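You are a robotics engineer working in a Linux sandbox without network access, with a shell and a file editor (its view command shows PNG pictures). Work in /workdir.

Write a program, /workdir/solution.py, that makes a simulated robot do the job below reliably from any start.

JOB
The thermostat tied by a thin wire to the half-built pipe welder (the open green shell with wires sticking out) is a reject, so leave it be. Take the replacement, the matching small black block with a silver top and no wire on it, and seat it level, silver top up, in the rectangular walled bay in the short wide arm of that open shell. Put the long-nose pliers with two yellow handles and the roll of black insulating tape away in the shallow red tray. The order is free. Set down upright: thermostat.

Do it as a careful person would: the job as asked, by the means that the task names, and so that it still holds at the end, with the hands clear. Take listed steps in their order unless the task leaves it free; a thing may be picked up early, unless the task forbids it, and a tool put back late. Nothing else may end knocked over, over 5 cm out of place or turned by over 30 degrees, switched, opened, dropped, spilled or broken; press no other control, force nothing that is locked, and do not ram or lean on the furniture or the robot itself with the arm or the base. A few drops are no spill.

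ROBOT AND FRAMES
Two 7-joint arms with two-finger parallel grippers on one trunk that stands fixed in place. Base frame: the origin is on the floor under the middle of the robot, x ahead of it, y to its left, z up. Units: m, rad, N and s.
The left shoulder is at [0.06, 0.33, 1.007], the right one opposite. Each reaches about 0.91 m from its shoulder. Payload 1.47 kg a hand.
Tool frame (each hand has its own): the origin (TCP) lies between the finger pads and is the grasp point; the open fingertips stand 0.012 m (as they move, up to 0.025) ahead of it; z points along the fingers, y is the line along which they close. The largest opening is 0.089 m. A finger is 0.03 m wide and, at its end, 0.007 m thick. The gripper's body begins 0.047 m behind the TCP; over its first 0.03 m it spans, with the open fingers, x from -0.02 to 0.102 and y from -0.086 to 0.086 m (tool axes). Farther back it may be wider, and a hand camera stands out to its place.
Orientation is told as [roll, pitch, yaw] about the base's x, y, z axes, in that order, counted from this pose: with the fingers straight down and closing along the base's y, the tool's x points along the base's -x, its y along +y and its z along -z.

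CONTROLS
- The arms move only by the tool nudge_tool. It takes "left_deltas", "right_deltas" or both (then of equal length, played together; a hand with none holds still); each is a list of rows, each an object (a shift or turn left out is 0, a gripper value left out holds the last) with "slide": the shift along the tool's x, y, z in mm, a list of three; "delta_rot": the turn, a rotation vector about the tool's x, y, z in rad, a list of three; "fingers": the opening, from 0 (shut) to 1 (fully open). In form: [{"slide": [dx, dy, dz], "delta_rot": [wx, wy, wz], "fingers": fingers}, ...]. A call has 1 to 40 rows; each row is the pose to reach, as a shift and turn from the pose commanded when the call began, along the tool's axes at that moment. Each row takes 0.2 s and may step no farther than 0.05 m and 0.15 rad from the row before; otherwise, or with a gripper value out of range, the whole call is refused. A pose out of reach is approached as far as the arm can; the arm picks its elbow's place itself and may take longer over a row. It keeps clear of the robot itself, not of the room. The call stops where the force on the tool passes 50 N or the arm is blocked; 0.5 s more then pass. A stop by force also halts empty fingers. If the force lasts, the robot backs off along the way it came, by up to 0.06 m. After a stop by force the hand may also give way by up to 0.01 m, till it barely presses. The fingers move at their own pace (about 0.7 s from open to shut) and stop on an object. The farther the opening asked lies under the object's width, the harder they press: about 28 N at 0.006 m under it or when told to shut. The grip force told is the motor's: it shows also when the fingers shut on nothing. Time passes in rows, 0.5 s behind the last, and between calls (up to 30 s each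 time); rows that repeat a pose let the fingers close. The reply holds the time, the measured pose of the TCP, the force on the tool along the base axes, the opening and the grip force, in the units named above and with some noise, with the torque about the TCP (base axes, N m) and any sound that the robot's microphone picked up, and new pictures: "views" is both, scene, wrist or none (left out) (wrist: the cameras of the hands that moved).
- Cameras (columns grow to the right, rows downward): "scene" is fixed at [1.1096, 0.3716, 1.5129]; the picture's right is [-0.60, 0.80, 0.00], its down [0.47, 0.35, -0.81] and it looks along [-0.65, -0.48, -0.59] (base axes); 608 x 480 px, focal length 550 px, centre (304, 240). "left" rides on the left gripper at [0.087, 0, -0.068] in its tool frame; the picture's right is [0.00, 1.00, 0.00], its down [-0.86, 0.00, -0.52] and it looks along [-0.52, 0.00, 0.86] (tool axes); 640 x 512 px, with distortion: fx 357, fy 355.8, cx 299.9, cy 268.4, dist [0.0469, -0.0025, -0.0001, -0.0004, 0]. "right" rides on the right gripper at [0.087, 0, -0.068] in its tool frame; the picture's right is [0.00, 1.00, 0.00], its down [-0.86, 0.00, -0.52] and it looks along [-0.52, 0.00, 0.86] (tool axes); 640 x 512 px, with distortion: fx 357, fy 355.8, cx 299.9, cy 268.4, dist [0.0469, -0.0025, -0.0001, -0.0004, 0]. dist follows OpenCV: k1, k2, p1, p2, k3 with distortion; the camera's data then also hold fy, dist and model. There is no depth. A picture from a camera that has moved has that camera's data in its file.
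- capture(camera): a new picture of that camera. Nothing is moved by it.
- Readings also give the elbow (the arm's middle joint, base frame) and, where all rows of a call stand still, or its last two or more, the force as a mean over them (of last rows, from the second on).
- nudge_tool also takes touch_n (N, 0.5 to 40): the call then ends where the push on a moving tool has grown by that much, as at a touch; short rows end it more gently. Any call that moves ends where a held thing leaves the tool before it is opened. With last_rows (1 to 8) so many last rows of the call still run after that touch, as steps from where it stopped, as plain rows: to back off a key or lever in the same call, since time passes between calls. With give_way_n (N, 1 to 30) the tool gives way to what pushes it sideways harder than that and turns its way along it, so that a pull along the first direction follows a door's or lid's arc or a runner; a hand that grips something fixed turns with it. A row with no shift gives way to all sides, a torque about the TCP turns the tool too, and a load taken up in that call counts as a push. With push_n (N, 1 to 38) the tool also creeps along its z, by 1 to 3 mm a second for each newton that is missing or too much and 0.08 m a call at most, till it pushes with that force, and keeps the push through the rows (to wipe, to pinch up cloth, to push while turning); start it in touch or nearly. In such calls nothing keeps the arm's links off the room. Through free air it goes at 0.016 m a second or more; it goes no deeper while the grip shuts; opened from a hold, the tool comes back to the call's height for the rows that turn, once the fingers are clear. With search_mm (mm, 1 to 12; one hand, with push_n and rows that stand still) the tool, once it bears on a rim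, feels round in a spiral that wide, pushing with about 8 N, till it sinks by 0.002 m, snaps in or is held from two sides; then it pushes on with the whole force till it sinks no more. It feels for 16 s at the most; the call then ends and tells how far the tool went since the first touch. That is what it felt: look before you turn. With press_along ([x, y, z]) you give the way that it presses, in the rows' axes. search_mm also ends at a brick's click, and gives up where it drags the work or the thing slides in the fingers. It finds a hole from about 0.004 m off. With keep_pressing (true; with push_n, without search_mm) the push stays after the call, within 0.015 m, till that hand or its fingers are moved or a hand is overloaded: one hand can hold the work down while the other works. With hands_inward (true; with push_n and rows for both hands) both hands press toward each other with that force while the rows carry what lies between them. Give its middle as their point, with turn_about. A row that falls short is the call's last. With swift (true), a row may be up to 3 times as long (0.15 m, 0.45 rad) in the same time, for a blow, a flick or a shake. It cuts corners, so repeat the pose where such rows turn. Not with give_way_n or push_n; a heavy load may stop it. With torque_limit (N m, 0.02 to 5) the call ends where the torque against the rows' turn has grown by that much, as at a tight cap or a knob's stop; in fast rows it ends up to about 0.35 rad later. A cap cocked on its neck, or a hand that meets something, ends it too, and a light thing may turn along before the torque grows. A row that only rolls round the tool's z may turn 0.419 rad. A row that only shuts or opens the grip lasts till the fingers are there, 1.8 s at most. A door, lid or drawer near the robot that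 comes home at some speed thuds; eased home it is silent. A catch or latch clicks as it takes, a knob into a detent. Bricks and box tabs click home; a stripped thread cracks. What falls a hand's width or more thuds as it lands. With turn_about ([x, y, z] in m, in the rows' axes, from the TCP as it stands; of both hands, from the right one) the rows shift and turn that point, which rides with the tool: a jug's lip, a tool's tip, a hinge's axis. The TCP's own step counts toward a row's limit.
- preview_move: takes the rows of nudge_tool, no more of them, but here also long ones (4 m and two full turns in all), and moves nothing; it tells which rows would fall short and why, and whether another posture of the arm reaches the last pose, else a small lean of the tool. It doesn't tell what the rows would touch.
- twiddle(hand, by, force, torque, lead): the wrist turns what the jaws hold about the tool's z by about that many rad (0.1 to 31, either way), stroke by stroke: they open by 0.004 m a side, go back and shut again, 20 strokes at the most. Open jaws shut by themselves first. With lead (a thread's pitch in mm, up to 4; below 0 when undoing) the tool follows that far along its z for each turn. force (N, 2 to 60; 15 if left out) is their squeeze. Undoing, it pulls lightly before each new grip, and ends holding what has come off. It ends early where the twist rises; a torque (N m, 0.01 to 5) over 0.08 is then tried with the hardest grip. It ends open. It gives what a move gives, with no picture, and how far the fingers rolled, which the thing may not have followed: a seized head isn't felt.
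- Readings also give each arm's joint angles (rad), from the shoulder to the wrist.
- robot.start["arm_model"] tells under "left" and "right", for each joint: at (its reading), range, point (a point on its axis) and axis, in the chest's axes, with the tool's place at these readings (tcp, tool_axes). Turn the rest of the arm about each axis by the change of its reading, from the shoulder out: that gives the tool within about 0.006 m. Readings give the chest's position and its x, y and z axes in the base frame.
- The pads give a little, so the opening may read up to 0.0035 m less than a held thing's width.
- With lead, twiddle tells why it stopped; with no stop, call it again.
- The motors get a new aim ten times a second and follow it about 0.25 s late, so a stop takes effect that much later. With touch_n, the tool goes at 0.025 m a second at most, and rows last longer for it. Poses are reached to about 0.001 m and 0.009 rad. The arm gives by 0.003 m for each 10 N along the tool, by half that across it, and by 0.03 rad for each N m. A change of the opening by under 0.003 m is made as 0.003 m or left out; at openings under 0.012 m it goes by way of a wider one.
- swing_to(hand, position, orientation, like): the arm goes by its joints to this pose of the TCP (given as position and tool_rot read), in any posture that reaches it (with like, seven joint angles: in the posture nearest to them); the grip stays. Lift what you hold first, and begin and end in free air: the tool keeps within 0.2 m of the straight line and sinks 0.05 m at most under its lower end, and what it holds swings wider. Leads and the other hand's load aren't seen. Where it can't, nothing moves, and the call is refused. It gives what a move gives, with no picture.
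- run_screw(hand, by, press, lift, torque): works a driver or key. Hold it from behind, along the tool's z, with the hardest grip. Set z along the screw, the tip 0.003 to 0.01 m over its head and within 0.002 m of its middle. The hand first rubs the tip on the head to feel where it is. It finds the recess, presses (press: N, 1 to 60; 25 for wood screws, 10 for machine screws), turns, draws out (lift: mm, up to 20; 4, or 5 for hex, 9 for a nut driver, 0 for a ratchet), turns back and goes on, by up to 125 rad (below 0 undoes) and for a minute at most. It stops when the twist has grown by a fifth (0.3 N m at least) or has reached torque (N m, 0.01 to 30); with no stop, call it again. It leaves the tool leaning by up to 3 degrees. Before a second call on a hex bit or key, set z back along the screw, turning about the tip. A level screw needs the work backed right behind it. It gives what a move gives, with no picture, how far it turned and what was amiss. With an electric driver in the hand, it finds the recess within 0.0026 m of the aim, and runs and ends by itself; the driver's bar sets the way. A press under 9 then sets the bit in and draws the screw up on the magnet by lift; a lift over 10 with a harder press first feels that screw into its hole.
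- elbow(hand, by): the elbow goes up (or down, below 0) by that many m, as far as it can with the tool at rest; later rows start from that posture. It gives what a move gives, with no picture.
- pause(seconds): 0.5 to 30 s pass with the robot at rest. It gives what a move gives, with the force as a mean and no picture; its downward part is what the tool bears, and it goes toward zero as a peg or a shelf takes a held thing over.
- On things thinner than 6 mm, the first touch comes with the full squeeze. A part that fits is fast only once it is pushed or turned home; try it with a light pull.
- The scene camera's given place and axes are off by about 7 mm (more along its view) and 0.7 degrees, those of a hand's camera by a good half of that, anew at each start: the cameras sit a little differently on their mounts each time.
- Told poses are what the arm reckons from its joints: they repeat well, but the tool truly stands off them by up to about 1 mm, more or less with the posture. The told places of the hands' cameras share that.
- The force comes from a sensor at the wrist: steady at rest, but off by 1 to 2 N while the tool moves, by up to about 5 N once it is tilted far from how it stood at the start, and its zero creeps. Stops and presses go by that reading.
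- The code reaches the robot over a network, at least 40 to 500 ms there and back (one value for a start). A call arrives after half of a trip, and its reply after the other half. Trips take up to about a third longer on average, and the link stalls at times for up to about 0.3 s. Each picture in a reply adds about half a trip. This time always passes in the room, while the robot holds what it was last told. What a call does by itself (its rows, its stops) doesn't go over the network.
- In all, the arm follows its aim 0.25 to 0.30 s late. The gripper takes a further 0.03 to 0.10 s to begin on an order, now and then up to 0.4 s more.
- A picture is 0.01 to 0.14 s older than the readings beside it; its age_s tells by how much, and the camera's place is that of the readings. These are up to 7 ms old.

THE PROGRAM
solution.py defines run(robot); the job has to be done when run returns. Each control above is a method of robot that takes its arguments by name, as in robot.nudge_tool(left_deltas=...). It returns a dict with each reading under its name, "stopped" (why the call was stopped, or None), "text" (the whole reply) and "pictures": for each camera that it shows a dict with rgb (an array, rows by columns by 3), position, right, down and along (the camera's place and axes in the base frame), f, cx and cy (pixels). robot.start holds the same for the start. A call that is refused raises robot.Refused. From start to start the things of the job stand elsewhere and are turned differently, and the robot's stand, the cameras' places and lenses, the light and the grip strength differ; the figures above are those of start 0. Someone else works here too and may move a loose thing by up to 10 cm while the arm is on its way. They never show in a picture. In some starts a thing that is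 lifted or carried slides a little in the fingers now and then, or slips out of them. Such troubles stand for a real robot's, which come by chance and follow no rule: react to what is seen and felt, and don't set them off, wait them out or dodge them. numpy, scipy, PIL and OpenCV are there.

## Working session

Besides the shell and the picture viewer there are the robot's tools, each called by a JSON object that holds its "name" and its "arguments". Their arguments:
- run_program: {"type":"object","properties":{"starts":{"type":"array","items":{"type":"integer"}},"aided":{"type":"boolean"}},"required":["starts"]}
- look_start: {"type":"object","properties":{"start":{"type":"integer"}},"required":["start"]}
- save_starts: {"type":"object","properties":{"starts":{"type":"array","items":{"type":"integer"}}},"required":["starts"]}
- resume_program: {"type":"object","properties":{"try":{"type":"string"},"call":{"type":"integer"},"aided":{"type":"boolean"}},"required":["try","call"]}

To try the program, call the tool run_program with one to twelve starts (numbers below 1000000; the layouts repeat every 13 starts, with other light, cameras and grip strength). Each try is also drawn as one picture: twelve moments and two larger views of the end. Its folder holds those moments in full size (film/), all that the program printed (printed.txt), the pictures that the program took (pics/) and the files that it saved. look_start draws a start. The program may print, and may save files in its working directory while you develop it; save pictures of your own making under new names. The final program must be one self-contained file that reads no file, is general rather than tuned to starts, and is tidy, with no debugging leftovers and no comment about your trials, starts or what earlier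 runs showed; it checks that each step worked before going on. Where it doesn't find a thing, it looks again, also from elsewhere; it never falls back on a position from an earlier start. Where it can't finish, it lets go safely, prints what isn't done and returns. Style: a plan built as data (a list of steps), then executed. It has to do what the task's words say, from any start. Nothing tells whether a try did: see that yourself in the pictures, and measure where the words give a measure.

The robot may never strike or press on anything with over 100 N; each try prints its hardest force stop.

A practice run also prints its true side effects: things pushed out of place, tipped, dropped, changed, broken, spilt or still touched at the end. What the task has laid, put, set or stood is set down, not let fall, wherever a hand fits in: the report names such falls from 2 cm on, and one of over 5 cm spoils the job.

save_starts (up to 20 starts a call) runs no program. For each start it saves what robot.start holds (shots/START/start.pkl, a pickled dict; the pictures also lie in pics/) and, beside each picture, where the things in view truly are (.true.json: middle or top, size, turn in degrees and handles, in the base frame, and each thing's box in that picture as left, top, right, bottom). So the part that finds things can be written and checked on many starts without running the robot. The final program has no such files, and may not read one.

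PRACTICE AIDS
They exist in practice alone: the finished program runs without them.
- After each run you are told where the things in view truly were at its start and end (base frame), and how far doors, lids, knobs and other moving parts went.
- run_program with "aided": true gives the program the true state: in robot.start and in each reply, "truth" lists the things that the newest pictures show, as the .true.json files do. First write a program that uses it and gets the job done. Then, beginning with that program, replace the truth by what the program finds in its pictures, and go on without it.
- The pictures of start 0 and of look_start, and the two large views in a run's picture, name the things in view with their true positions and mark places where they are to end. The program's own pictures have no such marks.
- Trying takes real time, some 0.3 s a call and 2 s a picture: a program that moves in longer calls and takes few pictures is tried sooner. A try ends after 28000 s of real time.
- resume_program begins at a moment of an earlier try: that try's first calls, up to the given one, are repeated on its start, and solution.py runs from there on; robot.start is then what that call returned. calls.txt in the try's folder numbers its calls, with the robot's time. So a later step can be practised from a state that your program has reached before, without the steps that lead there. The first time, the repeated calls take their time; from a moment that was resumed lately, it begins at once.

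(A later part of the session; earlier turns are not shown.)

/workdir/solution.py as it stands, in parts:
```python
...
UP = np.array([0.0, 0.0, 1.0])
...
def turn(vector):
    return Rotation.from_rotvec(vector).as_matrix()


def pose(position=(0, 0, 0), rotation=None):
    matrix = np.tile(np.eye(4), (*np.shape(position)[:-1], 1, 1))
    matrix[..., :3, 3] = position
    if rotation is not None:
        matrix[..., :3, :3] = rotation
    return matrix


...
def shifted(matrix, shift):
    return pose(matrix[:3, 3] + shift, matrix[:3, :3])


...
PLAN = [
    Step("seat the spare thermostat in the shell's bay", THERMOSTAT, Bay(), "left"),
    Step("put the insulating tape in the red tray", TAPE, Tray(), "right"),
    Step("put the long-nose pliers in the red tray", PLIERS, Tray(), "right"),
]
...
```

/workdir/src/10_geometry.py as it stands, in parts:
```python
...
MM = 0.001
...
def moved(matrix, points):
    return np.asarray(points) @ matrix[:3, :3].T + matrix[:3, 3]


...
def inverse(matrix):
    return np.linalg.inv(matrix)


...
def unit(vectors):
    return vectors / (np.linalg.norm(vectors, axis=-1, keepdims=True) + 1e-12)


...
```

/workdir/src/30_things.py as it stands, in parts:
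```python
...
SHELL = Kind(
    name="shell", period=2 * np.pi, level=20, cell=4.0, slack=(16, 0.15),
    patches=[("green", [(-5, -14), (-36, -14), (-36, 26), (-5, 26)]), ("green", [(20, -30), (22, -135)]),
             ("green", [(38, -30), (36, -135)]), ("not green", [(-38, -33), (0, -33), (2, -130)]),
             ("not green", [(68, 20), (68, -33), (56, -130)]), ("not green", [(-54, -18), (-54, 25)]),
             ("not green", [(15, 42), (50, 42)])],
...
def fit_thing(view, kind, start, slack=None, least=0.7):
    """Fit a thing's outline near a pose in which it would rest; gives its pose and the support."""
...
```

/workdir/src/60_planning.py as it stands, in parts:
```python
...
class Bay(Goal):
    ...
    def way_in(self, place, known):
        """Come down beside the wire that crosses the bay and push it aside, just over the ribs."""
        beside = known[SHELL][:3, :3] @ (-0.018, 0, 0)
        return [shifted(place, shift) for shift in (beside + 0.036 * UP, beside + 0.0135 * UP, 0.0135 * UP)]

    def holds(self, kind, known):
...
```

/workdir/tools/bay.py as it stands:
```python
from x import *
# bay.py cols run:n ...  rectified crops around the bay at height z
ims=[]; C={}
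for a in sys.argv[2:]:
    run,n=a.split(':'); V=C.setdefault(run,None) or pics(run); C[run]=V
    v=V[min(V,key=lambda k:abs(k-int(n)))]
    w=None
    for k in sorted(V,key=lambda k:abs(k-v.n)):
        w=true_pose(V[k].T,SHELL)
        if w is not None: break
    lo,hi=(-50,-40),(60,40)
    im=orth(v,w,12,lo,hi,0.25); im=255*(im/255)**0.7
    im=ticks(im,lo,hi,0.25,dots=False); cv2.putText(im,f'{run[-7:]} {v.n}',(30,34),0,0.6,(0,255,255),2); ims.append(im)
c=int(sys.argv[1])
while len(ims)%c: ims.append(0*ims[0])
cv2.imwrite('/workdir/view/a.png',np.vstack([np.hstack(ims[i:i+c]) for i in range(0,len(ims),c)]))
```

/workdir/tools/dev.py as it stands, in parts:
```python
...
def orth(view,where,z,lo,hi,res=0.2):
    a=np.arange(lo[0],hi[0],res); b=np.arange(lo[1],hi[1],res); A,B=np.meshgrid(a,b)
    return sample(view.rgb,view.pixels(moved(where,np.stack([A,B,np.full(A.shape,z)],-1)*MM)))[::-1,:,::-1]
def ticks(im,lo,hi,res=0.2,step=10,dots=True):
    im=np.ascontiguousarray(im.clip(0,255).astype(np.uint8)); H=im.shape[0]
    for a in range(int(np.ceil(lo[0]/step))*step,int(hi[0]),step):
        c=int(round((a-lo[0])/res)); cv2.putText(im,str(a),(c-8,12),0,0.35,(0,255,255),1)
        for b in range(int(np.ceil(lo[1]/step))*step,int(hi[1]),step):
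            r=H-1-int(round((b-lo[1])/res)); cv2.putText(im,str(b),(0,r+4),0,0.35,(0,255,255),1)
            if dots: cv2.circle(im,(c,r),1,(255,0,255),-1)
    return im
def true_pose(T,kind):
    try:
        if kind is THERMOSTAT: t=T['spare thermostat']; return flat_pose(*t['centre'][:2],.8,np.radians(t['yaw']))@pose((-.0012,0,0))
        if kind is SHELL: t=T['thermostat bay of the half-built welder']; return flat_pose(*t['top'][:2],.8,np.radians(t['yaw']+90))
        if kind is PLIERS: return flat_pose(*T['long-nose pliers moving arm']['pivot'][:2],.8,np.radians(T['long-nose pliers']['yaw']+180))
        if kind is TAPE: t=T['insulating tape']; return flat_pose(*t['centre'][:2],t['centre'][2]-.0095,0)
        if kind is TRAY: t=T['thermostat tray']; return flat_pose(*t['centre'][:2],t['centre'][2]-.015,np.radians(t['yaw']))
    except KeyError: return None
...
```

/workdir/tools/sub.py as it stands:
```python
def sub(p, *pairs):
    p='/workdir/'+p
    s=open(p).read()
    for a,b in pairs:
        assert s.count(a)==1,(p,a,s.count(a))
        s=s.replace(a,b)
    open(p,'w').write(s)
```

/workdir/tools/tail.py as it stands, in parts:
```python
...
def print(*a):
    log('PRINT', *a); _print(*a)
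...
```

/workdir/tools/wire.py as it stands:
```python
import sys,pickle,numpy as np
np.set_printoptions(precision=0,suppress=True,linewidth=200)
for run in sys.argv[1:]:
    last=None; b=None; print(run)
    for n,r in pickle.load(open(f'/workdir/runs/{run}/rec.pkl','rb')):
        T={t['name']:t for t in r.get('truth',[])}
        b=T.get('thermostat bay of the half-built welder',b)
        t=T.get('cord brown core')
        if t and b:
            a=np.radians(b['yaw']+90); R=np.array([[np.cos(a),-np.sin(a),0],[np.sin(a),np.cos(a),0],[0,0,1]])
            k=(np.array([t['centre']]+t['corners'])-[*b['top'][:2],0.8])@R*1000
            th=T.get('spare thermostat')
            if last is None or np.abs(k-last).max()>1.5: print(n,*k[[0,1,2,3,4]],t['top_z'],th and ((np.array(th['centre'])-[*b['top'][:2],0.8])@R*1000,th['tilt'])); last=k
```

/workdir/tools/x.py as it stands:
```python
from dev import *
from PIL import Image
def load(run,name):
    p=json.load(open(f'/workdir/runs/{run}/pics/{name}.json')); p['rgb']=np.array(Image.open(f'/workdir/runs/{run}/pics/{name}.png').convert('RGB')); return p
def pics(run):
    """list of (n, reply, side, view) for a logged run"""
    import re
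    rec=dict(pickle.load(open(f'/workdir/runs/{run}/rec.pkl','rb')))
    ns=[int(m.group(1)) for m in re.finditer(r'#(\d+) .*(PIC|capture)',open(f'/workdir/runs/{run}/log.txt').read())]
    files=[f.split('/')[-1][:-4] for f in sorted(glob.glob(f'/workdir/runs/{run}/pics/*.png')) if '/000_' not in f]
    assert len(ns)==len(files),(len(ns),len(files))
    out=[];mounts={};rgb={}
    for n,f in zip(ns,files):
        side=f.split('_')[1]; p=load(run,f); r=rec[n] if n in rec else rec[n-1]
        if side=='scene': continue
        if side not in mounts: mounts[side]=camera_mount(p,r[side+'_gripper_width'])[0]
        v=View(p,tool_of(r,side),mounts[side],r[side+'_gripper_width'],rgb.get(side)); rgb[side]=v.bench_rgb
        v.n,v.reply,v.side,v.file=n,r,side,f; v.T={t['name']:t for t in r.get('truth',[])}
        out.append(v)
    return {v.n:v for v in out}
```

```bash
cd /workdir/tools && grep -hE "RES|stopped" ../runs/017_start*/log.txt | cut -c1-100; python bay.py 4 $(for s in 38 3; do for n in 8 13 18 23; do echo 017_start$s:$n; done; done); python wire.py 017_start38 017_start3 | cut -c1-120
```

```text
RES look 8
RES look 13
RES look 18
RES look 23
RES look 8
RES look 13
RES look 18
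RES look 23
017_start38
1 [ 28. -28.  23.] [ 66. -75.  14.] [17. 24. 23.] [ 2. -4. 16.] [ 66. -75.  14.] 0.831 (array([ -96., -298.,   15.]), 0)
5 [ 40. -30.  25.] [ 67. -79.  13.] [17. 24. 23.] [17. 24. 23.] [ 67. -79.  13.] 0.835 (array([ -97., -299.,   15.]), 0)
6 [ 44. -26.  27.] [ 74. -66.  20.] [17. 24. 23.] [13. 17. 22.] [ 67. -79.  13.] 0.839 (array([ -97., -299.,   15.]), 0)
7 [ 38. -24.  31.] [ 65. -69.  18.] [17. 24. 23.] [11. 15. 27.] [ 60. -78.  13.] 0.847 (array([ -97., -299.,   15.]), 0)
8 [ 36. -25.  31.] [ 65. -69.  19.] [17. 24. 23.] [ 9. 12. 28.] [ 60. -78.  13.] 0.846 (array([ -97., -299.,   15.]), 0)
10 [ 49. -19.  29.] [ 66. -67.  14.] [17. 24. 23.] [17. 24. 23.] [ 60. -78.  13.] 0.846 (array([ -97., -299.,   15.]), 0
12 [ 40. -24.  32.] [ 65. -68.  18.] [17. 24. 23.] [11. 15. 28.] [ 59. -78.  14.] 0.849 (array([ -97., -299.,   15.]), 0
15 [ 49. -18.  28.] [ 65. -67.  13.] [17. 24. 23.] [17. 24. 23.] [ 59. -78.  14.] 0.844 (array([ -97., -299.,   15.]), 0
17 [ 24. -28.  22.] [ 59. -78.  14.] [17. 24. 23.] [-1. -6. 17.] [ 59. -78.  14.] 0.83 (array([ -97., -299.,   15.]), 0)
20 [ 56. -26.  23.] [ 80. -69.  22.] [17. 24. 23.] [17. 24. 23.] [ 74. -80.  13.] 0.827 (array([ -97., -299.,   15.]), 0
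21 [ 34. -31.  24.] [ 68. -79.  13.] [17. 24. 23.] [17. 24. 23.] [ 66. -79.  17.] 0.834 (array([ -97., -299.,   15.]), 0
017_start3
1 [ 21. -30.  22.] [ 52. -82.  13.] [17. 24. 23.] [-1. -3. 16.] [ 52. -82.  13.] 0.83 (array([ -42., -229.,   15.]), 0)
5 [ 36. -31.  26.] [ 53. -81.  18.] [17. 24. 23.] [17. 24. 23.] [ 52. -82.  14.] 0.839 (array([ -42., -229.,   15.]), 0)
6 [ 42. -28.  26.] [ 64. -71.  17.] [17. 24. 23.] [15. 21. 22.] [ 55. -82.  11.] 0.839 (array([ -42., -229.,   15.]), 0)
7 [ 23. -30.  22.] [ 55. -82.  11.] [17. 24. 23.] [ 1. -3. 16.] [ 55. -82.  11.] 0.829 (array([ -42., -229.,   15.]), 0)
10 [ 45. -30.  24.] [ 64. -71.  24.] [17. 24. 23.] [17. 24. 23.] [ 55. -82.  11.] 0.83 (array([ -42., -229.,   15.]), 0)
11 [ 44. -26.  26.] [ 64. -70.  14.] [17. 24. 23.] [15. 21. 24.] [ 55. -82.  11.] 0.842 (array([ -42., -229.,   15.]), 0
12 [ 38. -27.  28.] [ 62. -70.  17.] [17. 24. 23.] [10. 14. 26.] [ 55. -82.  11.] 0.844 (array([ -42., -229.,   15.]), 0
15 [ 48. -21.  26.] [ 59. -76.  13.] [17. 24. 23.] [17. 24. 23.] [ 54. -82.  14.] 0.84 (array([ -42., -229.,   15.]), 0)
16 [ 46. -24.  27.] [ 62. -73.  14.] [17. 24. 23.] [17. 24. 23.] [ 54. -82.  14.] 0.845 (array([ -42., -229.,   15.]), 0
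17 [ 25. -31.  23.] [ 54. -82.  14.] [17. 24. 23.] [ 2. -8. 17.] [ 54. -82.  14.] 0.833 (array([ -42., -229.,   15.]), 0
18 [ 25. -31.  23.] [ 54. -82.  14.] [17. 24. 23.] [17. 24. 23.] [ 54. -82.  14.] 0.833 (array([ -42., -229.,   15.]), 0
20 [ 52. -28.  21.] [ 72. -70.  17.] [17. 24. 23.] [17. 24. 23.] [ 58. -83.  11.] 0.83 (array([ -42., -229.,   15.]), 0)
21 [ 45. -27.  26.] [ 68. -71.  15.] [17. 24. 23.] [15. 21. 23.] [ 58. -83.  12.] 0.841 (array([ -42., -229.,   15.]), 0
```

View /workdir/view/a.png

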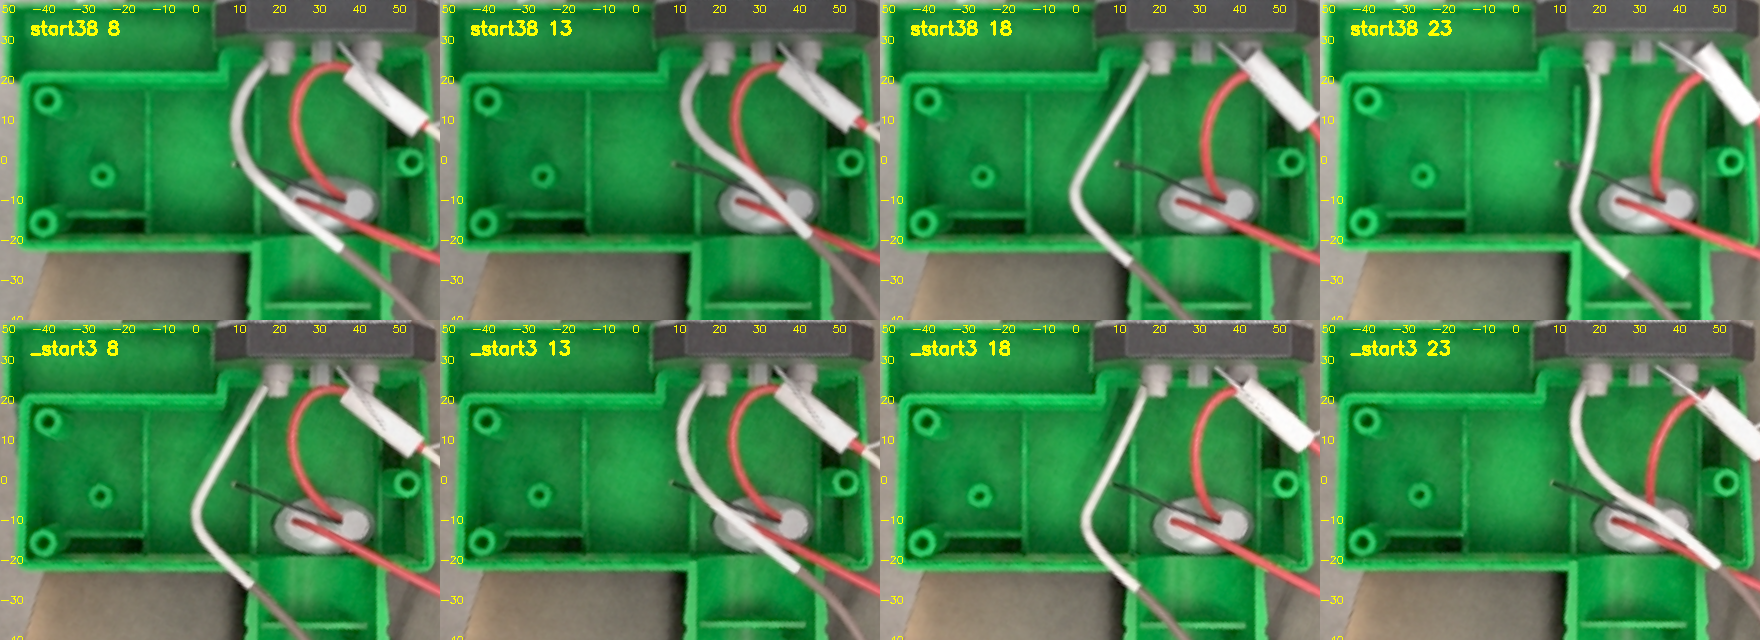

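```bash
cd /workdir/tools && cat > w2.py <<'E'
from x import *
# cross-view sections: for a pair of views rectify at several heights and overlay
def shell_of(v): 
    w=true_pose(v.T,SHELL); return fit_thing(v,SHELL,w,(4,0.08),least=0.3)[0]
def tri(vs,ws,pts,z0=12):
    A=np.zeros((3,3)); b=np.zeros(3)
    for v,w,p in zip(vs,ws,pts):
        e=moved(inverse(w),v.eye)/MM; d=unit(np.r_[p,z0]-e); P=np.eye(3)-np.outer(d,d); A+=P; b+=P@e
    return np.linalg.solve(A,b)
if __name__=='__main__':
    ims=[]
    for run,ns in (('015_start38',(5,27)),('016_start3',(5,12))):
        V=pics(run)
        for n in ns:
            v=V[n]; w=shell_of(v); lo,hi=(-45,-30),(35,30)
            print(run,n,moved(inverse(w),v.eye)/MM)
            im=orth(v,w,12,lo,hi,0.125); ims.append(ticks(255*(im/255)**0.7,lo,hi,0.125,5))
    cv2.imwrite('/workdir/view/a.png',np.vstack([np.hstack(ims[:2]),np.hstack(ims[2:])]))
E
python w2.py
```

```text
015_start38 5 [  5.24  -1.36 205.73]
015_start38 27 [-15.49 -86.07 131.03]
016_start3 5 [  2.45   2.49 220.66]
016_start3 12 [-13.97 -84.8  144.65]
```

View /workdir/view/a.png

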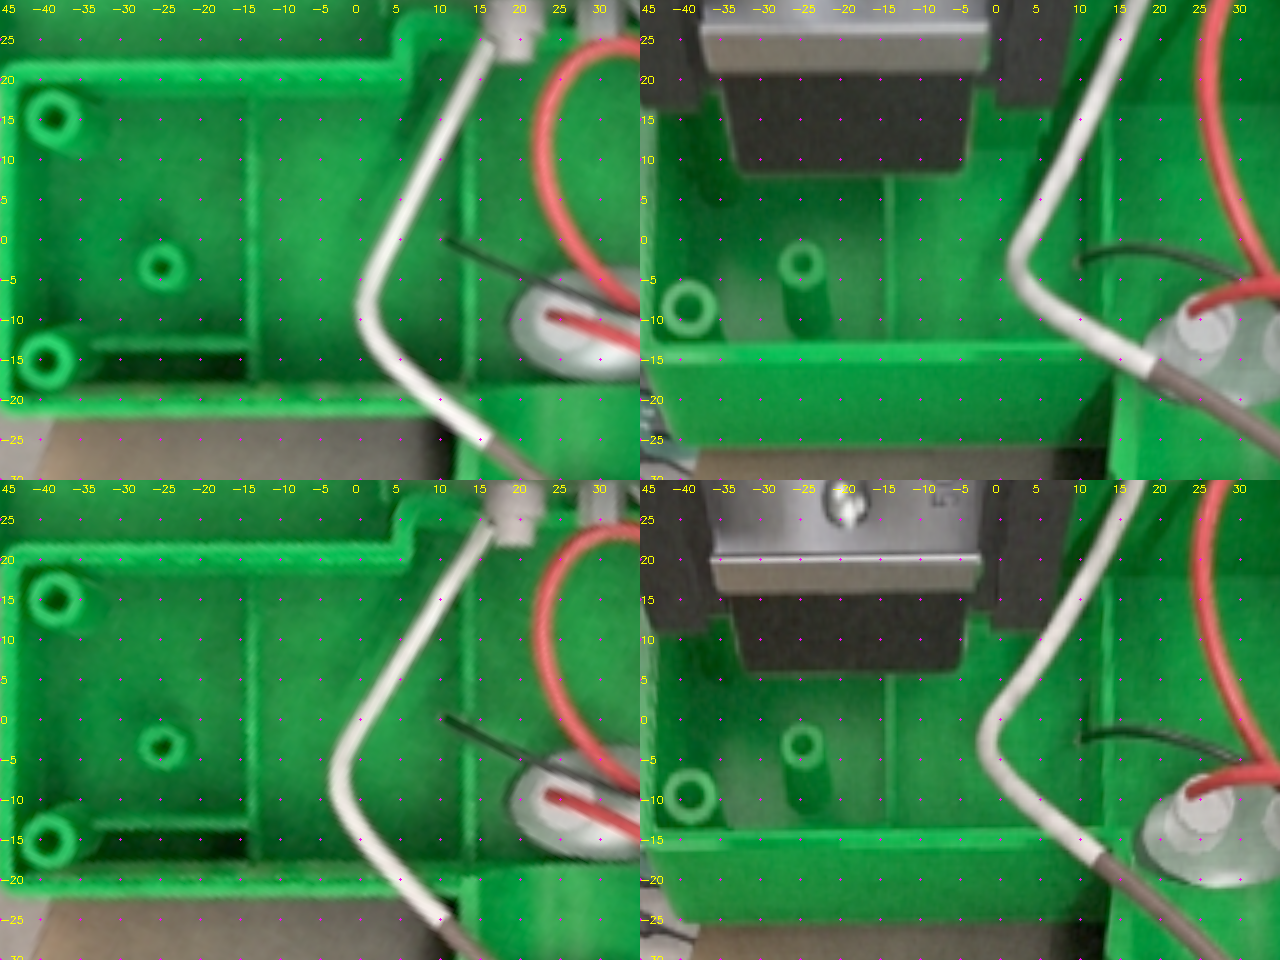

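```bash
cd /workdir && cat > /tmp/e2.py <<'E'
import sys; sys.path.insert(0,'tools')
from sub import sub
sub('src/60_planning.py',
('''        """Come down beside the wire that crosses the bay and push it aside, just over the ribs."""
        beside = known[SHELL][:3, :3] @ (-0.018, 0, 0)
        return [shifted(place, shift) for shift in (beside + 0.036 * UP, beside + 0.0135 * UP, 0.0135 * UP)]
''','''        """Come down beside the wire that crosses the bay and push it aside with the leading edge dipped."""
        axes = known[SHELL][:3, :3]
        return [pose(place[:3, 3] + axes @ (x * MM, 0, z * MM), turn(dip * axes[:, 1]) @ place[:3, :3])
                for x, z, dip in ((-18, 36, 0), (-18, 20, 0.14), (-18, 11.7, 0.14), (-8, 11.7, 0.14), (0, 10.2, 0))]
'''))
E
python /tmp/e2.py; cat > tools/exp6.py <<'E'

PLAN[1:] = []
TRIES = (2, 0)
E
cat src/*.py tools/tail.py tools/exp6.py > solution.py
```

```text
(no output)
```

{"name": "run_program", "arguments": {"starts": [38,51,64,77,90,42], "aided": true}}

```text
start 38: the program ran to its end; ended at 156 s after 41 calls; force stops 0; side effects: none; picture: runs/018_start38/film.png
truly, at the start (base frame, m): spare thermostat middle [0.627, -0.084, 0.815], turned 163.0 degrees; thermostat bay of the half-built welder top [0.632, 0.229, 0.802], turned -73.0 degrees; long-nose pliers middle [0.684, -0.035, 0.805], turned -176.0 degrees; thermostat tray middle [0.835, -0.197, 0.821], turned 20.0 degrees; insulating tape middle [0.651, -0.21, 0.809], turned 38.0 degrees; long-nose pliers moving arm middle [0.658, -0.058, 0.805], turned to 0.0 degrees (shut 0.0, open -14.0); cord brown core middle [0.667, 0.21, 0.823]; short red lamp lead middle [0.665, 0.247, 0.826]; half-built pipe welder middle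 [0.639, 0.222, 0.82], turned -73.0 degrees; short lead sleeve middle [0.669, 0.255, 0.829], turned -23.0 degrees; rubber band middle [0.641, 0.295, 0.822]
truly, at the end (base frame, m): spare thermostat middle [0.63, 0.23, 0.817], turned 106.0 degrees; thermostat bay of the half-built welder top [0.632, 0.229, 0.802], turned -73.0 degrees; long-nose pliers middle [0.697, -0.027, 0.807], turned -172.0 degrees; thermostat tray middle [0.835, -0.197, 0.821], turned 20.0 degrees; insulating tape middle [0.651, -0.21, 0.809], turned 38.0 degrees; bubble wrap middle [0.644, 0.496, 0.813], its own corners [[0.648, 0.451, 0.819], [0.612, 0.519, 0.822], [0.605, 0.514, 0.808], [0.642, 0.451, 0.808]], 39% lying open; taped sheet of dot stickers middle [0.587, 0.41, 0.768], its own corners [[0.577, 0.43, 0.748], [0.577, 0.39, 0.748], [0.598, 0.39, 0.788], [0.598, 0.43, 0.788]], 53% lying open; bubble wrap middle [0.638, 0.322, 0.82], its own corners [[0.642, 0.369, 0.817], [0.662, 0.295, 0.827], [0.68, 0.283, 0.826], [0.65, 0.365, 0.809]], 44% lying open; rubber band middle [0.641, 0.295, 0.822]; steel stand foot middle [0.672, 0.423, 0.809], turned -63.0 degrees; taped sheet of dot stickers middle [0.582, 0.305, 0.754], its own corners [[0.568, 0.34, 0.72], [0.568, 0.27, 0.72], [0.598, 0.27, 0.788], [0.598, 0.34, 0.788]], 46% lying open; half-built pipe welder middle [0.639, 0.222, 0.82], turned -73.0 degrees; wide sleeve middle [0.693, 0.394, 0.801], turned -33.0 degrees; short lead sleeve middle [0.669, 0.255, 0.829], turned -24.0 degrees; short red lamp lead middle [0.665, 0.247, 0.826]; flat heat sink middle [0.718, 0.458, 0.808], turned 36.0 degrees
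truly, parts that move: long-nose pliers moving arm turns from 0 (shut) to -14 (open) degrees: 0 at the start, 0 to 0 on the way, 0 at the end
done: seat the spare thermostat in the shell's bay

start 51: the program ran to its end; ended at 153 s after 41 calls; force stops 0; side effects: none; picture: runs/018_start51/film.png
truly, at the start (base frame, m): spare thermostat middle [0.627, -0.084, 0.815], turned 163.0 degrees; thermostat bay of the half-built welder top [0.632, 0.229, 0.802], turned -73.0 degrees; long-nose pliers middle [0.684, -0.035, 0.805], turned -176.0 degrees; thermostat tray middle [0.835, -0.197, 0.821], turned 20.0 degrees; insulating tape middle [0.651, -0.21, 0.809], turned 38.0 degrees; cord brown core middle [0.667, 0.21, 0.823]; half-built pipe welder middle [0.639, 0.222, 0.82], turned -73.0 degrees; rubber band middle [0.641, 0.295, 0.822]; short red lamp lead middle [0.665, 0.247, 0.826]; short lead sleeve middle [0.669, 0.255, 0.829], turned -23.0 degrees; bubble wrap middle [0.638, 0.322, 0.82], its own corners [[0.642, 0.369, 0.817], [0.662, 0.295, 0.827], [0.68, 0.283, 0.826], [0.65, 0.365, 0.809]], 44% lying open; taped sheet of dot stickers middle [0.582, 0.305, 0.754], its own corners [[0.568, 0.34, 0.72], [0.568, 0.27, 0.72], [0.598, 0.27, 0.788], [0.598, 0.34, 0.788]], 46% lying open
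truly, at the end (base frame, m): spare thermostat middle [0.63, 0.231, 0.817], turned 104.0 degrees; thermostat bay of the half-built welder top [0.632, 0.229, 0.802], turned -73.0 degrees; long-nose pliers middle [0.692, -0.025, 0.807], turned -173.0 degrees; thermostat tray middle [0.835, -0.197, 0.821], turned 20.0 degrees; insulating tape middle [0.651, -0.21, 0.809], turned 38.0 degrees; bubble wrap middle [0.644, 0.496, 0.813], its own corners [[0.648, 0.451, 0.819], [0.612, 0.519, 0.822], [0.605, 0.514, 0.808], [0.642, 0.451, 0.808]], 39% lying open; taped sheet of dot stickers middle [0.587, 0.41, 0.768], its own corners [[0.577, 0.43, 0.748], [0.577, 0.39, 0.748], [0.598, 0.39, 0.788], [0.598, 0.43, 0.788]], 53% lying open; wrapped heating plate middle [0.645, 0.504, 0.811], turned 118.0 degrees; bubble wrap middle [0.638, 0.322, 0.82], its own corners [[0.642, 0.369, 0.817], [0.662, 0.295, 0.827], [0.68, 0.283, 0.826], [0.65, 0.365, 0.809]], 44% lying open; rubber band middle [0.641, 0.295, 0.822]; steel stand foot middle [0.672, 0.423, 0.809], turned -63.0 degrees; taped sheet of dot stickers middle [0.582, 0.305, 0.754], its own corners [[0.568, 0.34, 0.72], [0.568, 0.27, 0.72], [0.598, 0.27, 0.788], [0.598, 0.34, 0.788]], 46% lying open; half-built pipe welder middle [0.639, 0.221, 0.82], turned -73.0 degrees; wide sleeve middle [0.693, 0.394, 0.801], turned -33.0 degrees; flat heat sink middle [0.7, 0.535, 0.808], turned 45.0 degrees; short lead sleeve middle [0.669, 0.255, 0.829], turned -24.0 degrees
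truly, parts that move: long-nose pliers moving arm turns from 0 (shut) to -14 (open) degrees: 0 at the start, 0 to 0 on the way, 0 at the end
done: seat the spare thermostat in the shell's bay

start 64: the program ran to its end; ended at 157 s after 41 calls; force stops 0; side effects: none; picture: runs/018_start64/film.png
truly, at the start (base frame, m): spare thermostat middle [0.627, -0.084, 0.815], turned 163.0 degrees; thermostat bay of the half-built welder top [0.632, 0.229, 0.802], turned -73.0 degrees; long-nose pliers middle [0.684, -0.035, 0.805], turned -176.0 degrees; thermostat tray middle [0.835, -0.197, 0.821], turned 20.0 degrees; insulating tape middle [0.651, -0.21, 0.809], turned 38.0 degrees; long-nose pliers moving arm middle [0.658, -0.058, 0.805], turned to 0.0 degrees (shut 0.0, open -14.0); cord brown core middle [0.667, 0.21, 0.823]; half-built pipe welder middle [0.639, 0.222, 0.82], turned -73.0 degrees; rubber band middle [0.641, 0.295, 0.822]; short red lamp lead middle [0.665, 0.247, 0.826]; short lead sleeve middle [0.669, 0.255, 0.829], turned -23.0 degrees; bubble wrap middle [0.638, 0.322, 0.82], its own corners [[0.642, 0.369, 0.817], [0.662, 0.295, 0.827], [0.68, 0.283, 0.826], [0.65, 0.365, 0.809]], 44% lying open; finished welder flex middle [0.755, -0.344, 0.808]
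truly, at the end (base frame, m): spare thermostat middle [0.631, 0.228, 0.817], turned 106.0 degrees; thermostat bay of the half-built welder top [0.632, 0.229, 0.802], turned -73.0 degrees; long-nose pliers middle [0.692, -0.025, 0.807], turned -172.0 degrees; thermostat tray middle [0.835, -0.197, 0.821], turned 20.0 degrees; insulating tape middle [0.651, -0.21, 0.809], turned 38.0 degrees; taped sheet of dot stickers middle [0.587, 0.41, 0.768], its own corners [[0.577, 0.43, 0.748], [0.577, 0.39, 0.748], [0.598, 0.39, 0.788], [0.598, 0.43, 0.788]], 53% lying open; bubble wrap middle [0.638, 0.322, 0.82], its own corners [[0.642, 0.369, 0.817], [0.662, 0.295, 0.827], [0.68, 0.283, 0.826], [0.65, 0.365, 0.809]], 44% lying open; rubber band middle [0.641, 0.295, 0.822]; steel stand foot middle [0.672, 0.423, 0.809], turned -63.0 degrees; taped sheet of dot stickers middle [0.582, 0.305, 0.754], its own corners [[0.568, 0.34, 0.72], [0.568, 0.27, 0.72], [0.598, 0.27, 0.788], [0.598, 0.34, 0.788]], 46% lying open; half-built pipe welder middle [0.639, 0.221, 0.82], turned -73.0 degrees; wide sleeve middle [0.693, 0.394, 0.801], turned -33.0 degrees; short lead sleeve middle [0.669, 0.255, 0.829], turned -24.0 degrees; short red lamp lead middle [0.665, 0.247, 0.826]; black lamp link middle [0.655, 0.231, 0.813]; bossed heat sink middle [0.733, 0.424, 0.809], turned 45.0 degrees
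truly, parts that move: long-nose pliers moving arm turns from 0 (shut) to -14 (open) degrees: 0 at the start, 0 to 0 on the way, 0 at the end
done: seat the spare thermostat in the shell's bay

start 77: the program ran to its end; ended at 148 s after 41 calls; force stops 0; side effects: long-nose pliers was let fall 5 cm into its place; picture: runs/018_start77/film.png
truly, at the start (base frame, m): spare thermostat middle [0.627, -0.084, 0.815], turned 163.0 degrees; thermostat bay of the half-built welder top [0.632, 0.229, 0.802], turned -73.0 degrees; long-nose pliers middle [0.684, -0.035, 0.805], turned -176.0 degrees; thermostat tray middle [0.835, -0.197, 0.821], turned 20.0 degrees; insulating tape middle [0.651, -0.21, 0.809], turned 38.0 degrees; cord brown core middle [0.667, 0.21, 0.823]; black lamp link middle [0.655, 0.231, 0.813]; half-built pipe welder middle [0.639, 0.222, 0.82], turned -73.0 degrees; short red lamp lead middle [0.665, 0.247, 0.826]; rubber band middle [0.641, 0.295, 0.822]; short lead sleeve middle [0.669, 0.255, 0.829], turned -23.0 degrees; bubble wrap middle [0.638, 0.322, 0.82], its own corners [[0.642, 0.369, 0.817], [0.662, 0.295, 0.827], [0.68, 0.283, 0.826], [0.65, 0.365, 0.809]], 44% lying open; long red lamp lead middle [0.704, 0.224, 0.826]; taped sheet of dot stickers middle [0.582, 0.305, 0.754], its own corners [[0.568, 0.34, 0.72], [0.568, 0.27, 0.72], [0.598, 0.27, 0.788], [0.598, 0.34, 0.788]], 46% lying open; cord blue core middle [0.715, 0.208, 0.823]; thermostat capillary middle [0.703, 0.263, 0.823]
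truly, at the end (base frame, m): spare thermostat middle [0.628, 0.231, 0.819], turned 108.0 degrees; thermostat bay of the half-built welder top [0.632, 0.229, 0.802], turned -73.0 degrees; long-nose pliers middle [0.691, -0.024, 0.807], turned -176.0 degrees; thermostat tray middle [0.835, -0.197, 0.821], turned 20.0 degrees; insulating tape middle [0.651, -0.21, 0.809], turned 38.0 degrees; taped sheet of dot stickers middle [0.587, 0.41, 0.768], its own corners [[0.577, 0.43, 0.748], [0.577, 0.39, 0.748], [0.598, 0.39, 0.788], [0.598, 0.43, 0.788]], 53% lying open; bubble wrap middle [0.638, 0.322, 0.82], its own corners [[0.642, 0.369, 0.817], [0.662, 0.295, 0.827], [0.68, 0.283, 0.826], [0.65, 0.365, 0.809]], 44% lying open; rubber band middle [0.641, 0.295, 0.822]; taped sheet of dot stickers middle [0.582, 0.305, 0.754], its own corners [[0.568, 0.34, 0.72], [0.568, 0.27, 0.72], [0.598, 0.27, 0.788], [0.598, 0.34, 0.788]], 46% lying open; half-built pipe welder middle [0.639, 0.221, 0.82], turned -73.0 degrees; short lead sleeve middle [0.667, 0.256, 0.829], turned -25.0 degrees; short red lamp lead middle [0.665, 0.247, 0.826]; black lamp link middle [0.655, 0.231, 0.812]; solder wire middle [0.744, 0.425, 0.82]; thermostat capillary middle [0.703, 0.263, 0.823]; cord brown core middle [0.664, 0.212, 0.816]
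truly, parts that move: long-nose pliers moving arm turns from 0 (shut) to -14 (open) degrees: 0 at the start, 0 to 0 on the way, 0 at the end; meter mode key slides from 0 (shut) to 2 (open) mm: -0 at the start, -0 to -0 on the way, -0 at the end
NOT DONE: seat the spare thermostat in the shell's bay

start 90: the program ran to its end; ended at 155 s after 41 calls; force stops 0; side effects: none; picture: runs/018_start90/film.png
truly, at the start (base frame, m): spare thermostat middle [0.627, -0.084, 0.815], turned 163.0 degrees; thermostat bay of the half-built welder top [0.632, 0.229, 0.802], turned -73.0 degrees; long-nose pliers middle [0.684, -0.035, 0.805], turned -176.0 degrees; thermostat tray middle [0.835, -0.197, 0.821], turned 20.0 degrees; insulating tape middle [0.651, -0.21, 0.809], turned 38.0 degrees; long-nose pliers moving arm middle [0.658, -0.058, 0.805], turned to 0.0 degrees (shut 0.0, open -14.0); cord brown core middle [0.667, 0.21, 0.823]
truly, at the end (base frame, m): spare thermostat middle [0.632, 0.23, 0.821], turned 98.0 degrees; thermostat bay of the half-built welder top [0.632, 0.229, 0.802], turned -73.0 degrees; long-nose pliers middle [0.691, -0.025, 0.807], turned -171.0 degrees; thermostat tray middle [0.835, -0.197, 0.821], turned 20.0 degrees; insulating tape middle [0.651, -0.21, 0.809], turned 38.0 degrees; bubble wrap middle [0.644, 0.496, 0.813], its own corners [[0.648, 0.451, 0.819], [0.612, 0.519, 0.822], [0.605, 0.514, 0.808], [0.642, 0.451, 0.808]], 39% lying open; taped sheet of dot stickers middle [0.587, 0.41, 0.768], its own corners [[0.577, 0.43, 0.748], [0.577, 0.39, 0.748], [0.598, 0.39, 0.788], [0.598, 0.43, 0.788]], 53% lying open; wrapped heating plate middle [0.645, 0.504, 0.811], turned 118.0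 degrees; bubble wrap middle [0.638, 0.322, 0.82], its own corners [[0.642, 0.369, 0.817], [0.662, 0.295, 0.827], [0.68, 0.283, 0.826], [0.65, 0.365, 0.809]], 44% lying open; rubber band middle [0.641, 0.295, 0.822]; steel stand foot middle [0.672, 0.423, 0.809], turned -63.0 degrees; taped sheet of dot stickers middle [0.582, 0.305, 0.754], its own corners [[0.568, 0.34, 0.72], [0.568, 0.27, 0.72], [0.598, 0.27, 0.788], [0.598, 0.34, 0.788]], 46% lying open; half-built pipe welder middle [0.639, 0.222, 0.82], turned -73.0 degrees; wide sleeve middle [0.693, 0.394, 0.801], turned -33.0 degrees; flat heat sink middle [0.7, 0.535, 0.808], turned 45.0 degrees; short lead sleeve middle [0.669, 0.255, 0.829], turned -23.0 degrees
truly, parts that move: long-nose pliers moving arm turns from 0 (shut) to -14 (open) degrees: 0 at the start, 0 to 0 on the way, 0 at the end
NOT DONE: seat the spare thermostat in the shell's bay

start 42: the program ran to its end; ended at 120 s after 26 calls; force stops 0; side effects: none; picture: runs/018_start42/film.png
truly, at the start (base frame, m): spare thermostat middle [0.609, -0.002, 0.815], turned 71.0 degrees; thermostat bay of the half-built welder top [0.582, 0.229, 0.802], turned -73.0 degrees; long-nose pliers middle [0.642, -0.078, 0.805], turned -178.0 degrees; thermostat tray middle [0.768, -0.172, 0.817], turned -91.0 degrees; insulating tape middle [0.629, -0.291, 0.809], turned 126.0 degrees; cord brown core middle [0.611, 0.207, 0.822]; black lamp link middle [0.605, 0.231, 0.813]; short red lamp lead middle [0.615, 0.247, 0.826]; half-built pipe welder middle [0.589, 0.222, 0.82], turned -73.0 degrees; short lead sleeve middle [0.619, 0.255, 0.829], turned -23.0 degrees; rubber band middle [0.591, 0.295, 0.822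]; long red lamp lead middle [0.652, 0.216, 0.825]; bubble wrap middle [0.588, 0.322, 0.82], its own corners [[0.592, 0.369, 0.817], [0.612, 0.295, 0.827], [0.63, 0.283, 0.826], [0.6, 0.365, 0.809]], 44% lying open; cord blue core middle [0.659, 0.197, 0.823]; splice sleeve middle [0.668, 0.213, 0.827], turned -23.0 degrees; thermostat capillary middle [0.653, 0.263, 0.823]
truly, at the end (base frame, m): spare thermostat middle [0.582, 0.228, 0.817], turned 111.0 degrees; thermostat bay of the half-built welder top [0.582, 0.229, 0.802], turned -73.0 degrees; long-nose pliers middle [0.642, -0.078, 0.805], turned -178.0 degrees; thermostat tray middle [0.768, -0.172, 0.817], turned -91.0 degrees; insulating tape middle [0.629, -0.291, 0.809], turned 126.0 degrees; rubber band middle [0.586, 0.521, 0.814]; bubble wrap middle [0.594, 0.496, 0.813], its own corners [[0.598, 0.451, 0.819], [0.562, 0.519, 0.822], [0.555, 0.514, 0.808], [0.592, 0.451, 0.808]], 39% lying open; wrapped heating plate middle [0.595, 0.504, 0.811], turned 118.0 degrees; taped sheet of dot stickers middle [0.537, 0.41, 0.768], its own corners [[0.527, 0.43, 0.748], [0.527, 0.39, 0.748], [0.548, 0.39, 0.788], [0.548, 0.43, 0.788]], 53% lying open; bubble wrap middle [0.588, 0.322, 0.82], its own corners [[0.592, 0.369, 0.817], [0.612, 0.295, 0.827], [0.63, 0.283, 0.826], [0.6, 0.365, 0.809]], 44% lying open; steel stand foot middle [0.622, 0.423, 0.809], turned -63.0 degrees; rubber band middle [0.591, 0.295, 0.822]; flat heat sink middle [0.65, 0.535, 0.808], turned 45.0 degrees; half-built pipe welder middle [0.589, 0.222, 0.82], turned -73.0 degrees; taped sheet of dot stickers middle [0.532, 0.305, 0.754], its own corners [[0.518, 0.34, 0.72], [0.518, 0.27, 0.72], [0.548, 0.27, 0.788], [0.548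, 0.34, 0.788]], 46% lying open; flat heat sink middle [0.668, 0.458, 0.808], turned 36.0 degrees
truly, parts that move: long-nose pliers moving arm turns from 0 (shut) to -14 (open) degrees: 0 at the start, 0 to 0 on the way, 0 at the end
done: seat the spare thermostat in the shell's bay
```

```bash
cd /workdir; ls; ls src tools; wc -l src/*.py; ls -d */ | head -30; ls tries 2>/dev/null | tail -20
```

```text
__pycache__
build.sh
pics
runs
shots
solution.py
src
src_v1
start0
tools
view
src:
10_geometry.py
20_views.py
30_things.py
40_calibration.py
50_hand.py
60_planning.py
70_job.py

tools:
a1.py
a2.py
bay.py
brief.py
calib.py
cam.py
dev.py
e2.py
exp1.py
exp2.py
exp3.py
exp4.py
exp5.py
exp6.py
fing.py
lay.py
lg.sh
meas0.py
mont.py
motion.py
p1.py
sh.py
sub.py
summ.py
t1.py
t2.py
t3.py
t4.py
t5.py
t6.py
t7.py
t8.py
tail.py
tr.py
v1.py
v2.py
v3.py
v4.py
v5.py
v6.py
w1.py
w2.py
wire.py
x.py
y.py
   97 src/10_geometry.py
  210 src/20_views.py
  284 src/30_things.py
   27 src/40_calibration.py
  144 src/50_hand.py
  278 src/60_planning.py
  330 src/70_job.py
 1370 total
__pycache__/
pics/
runs/
shots/
src/
src_v1/
start0/
tools/
view/
```

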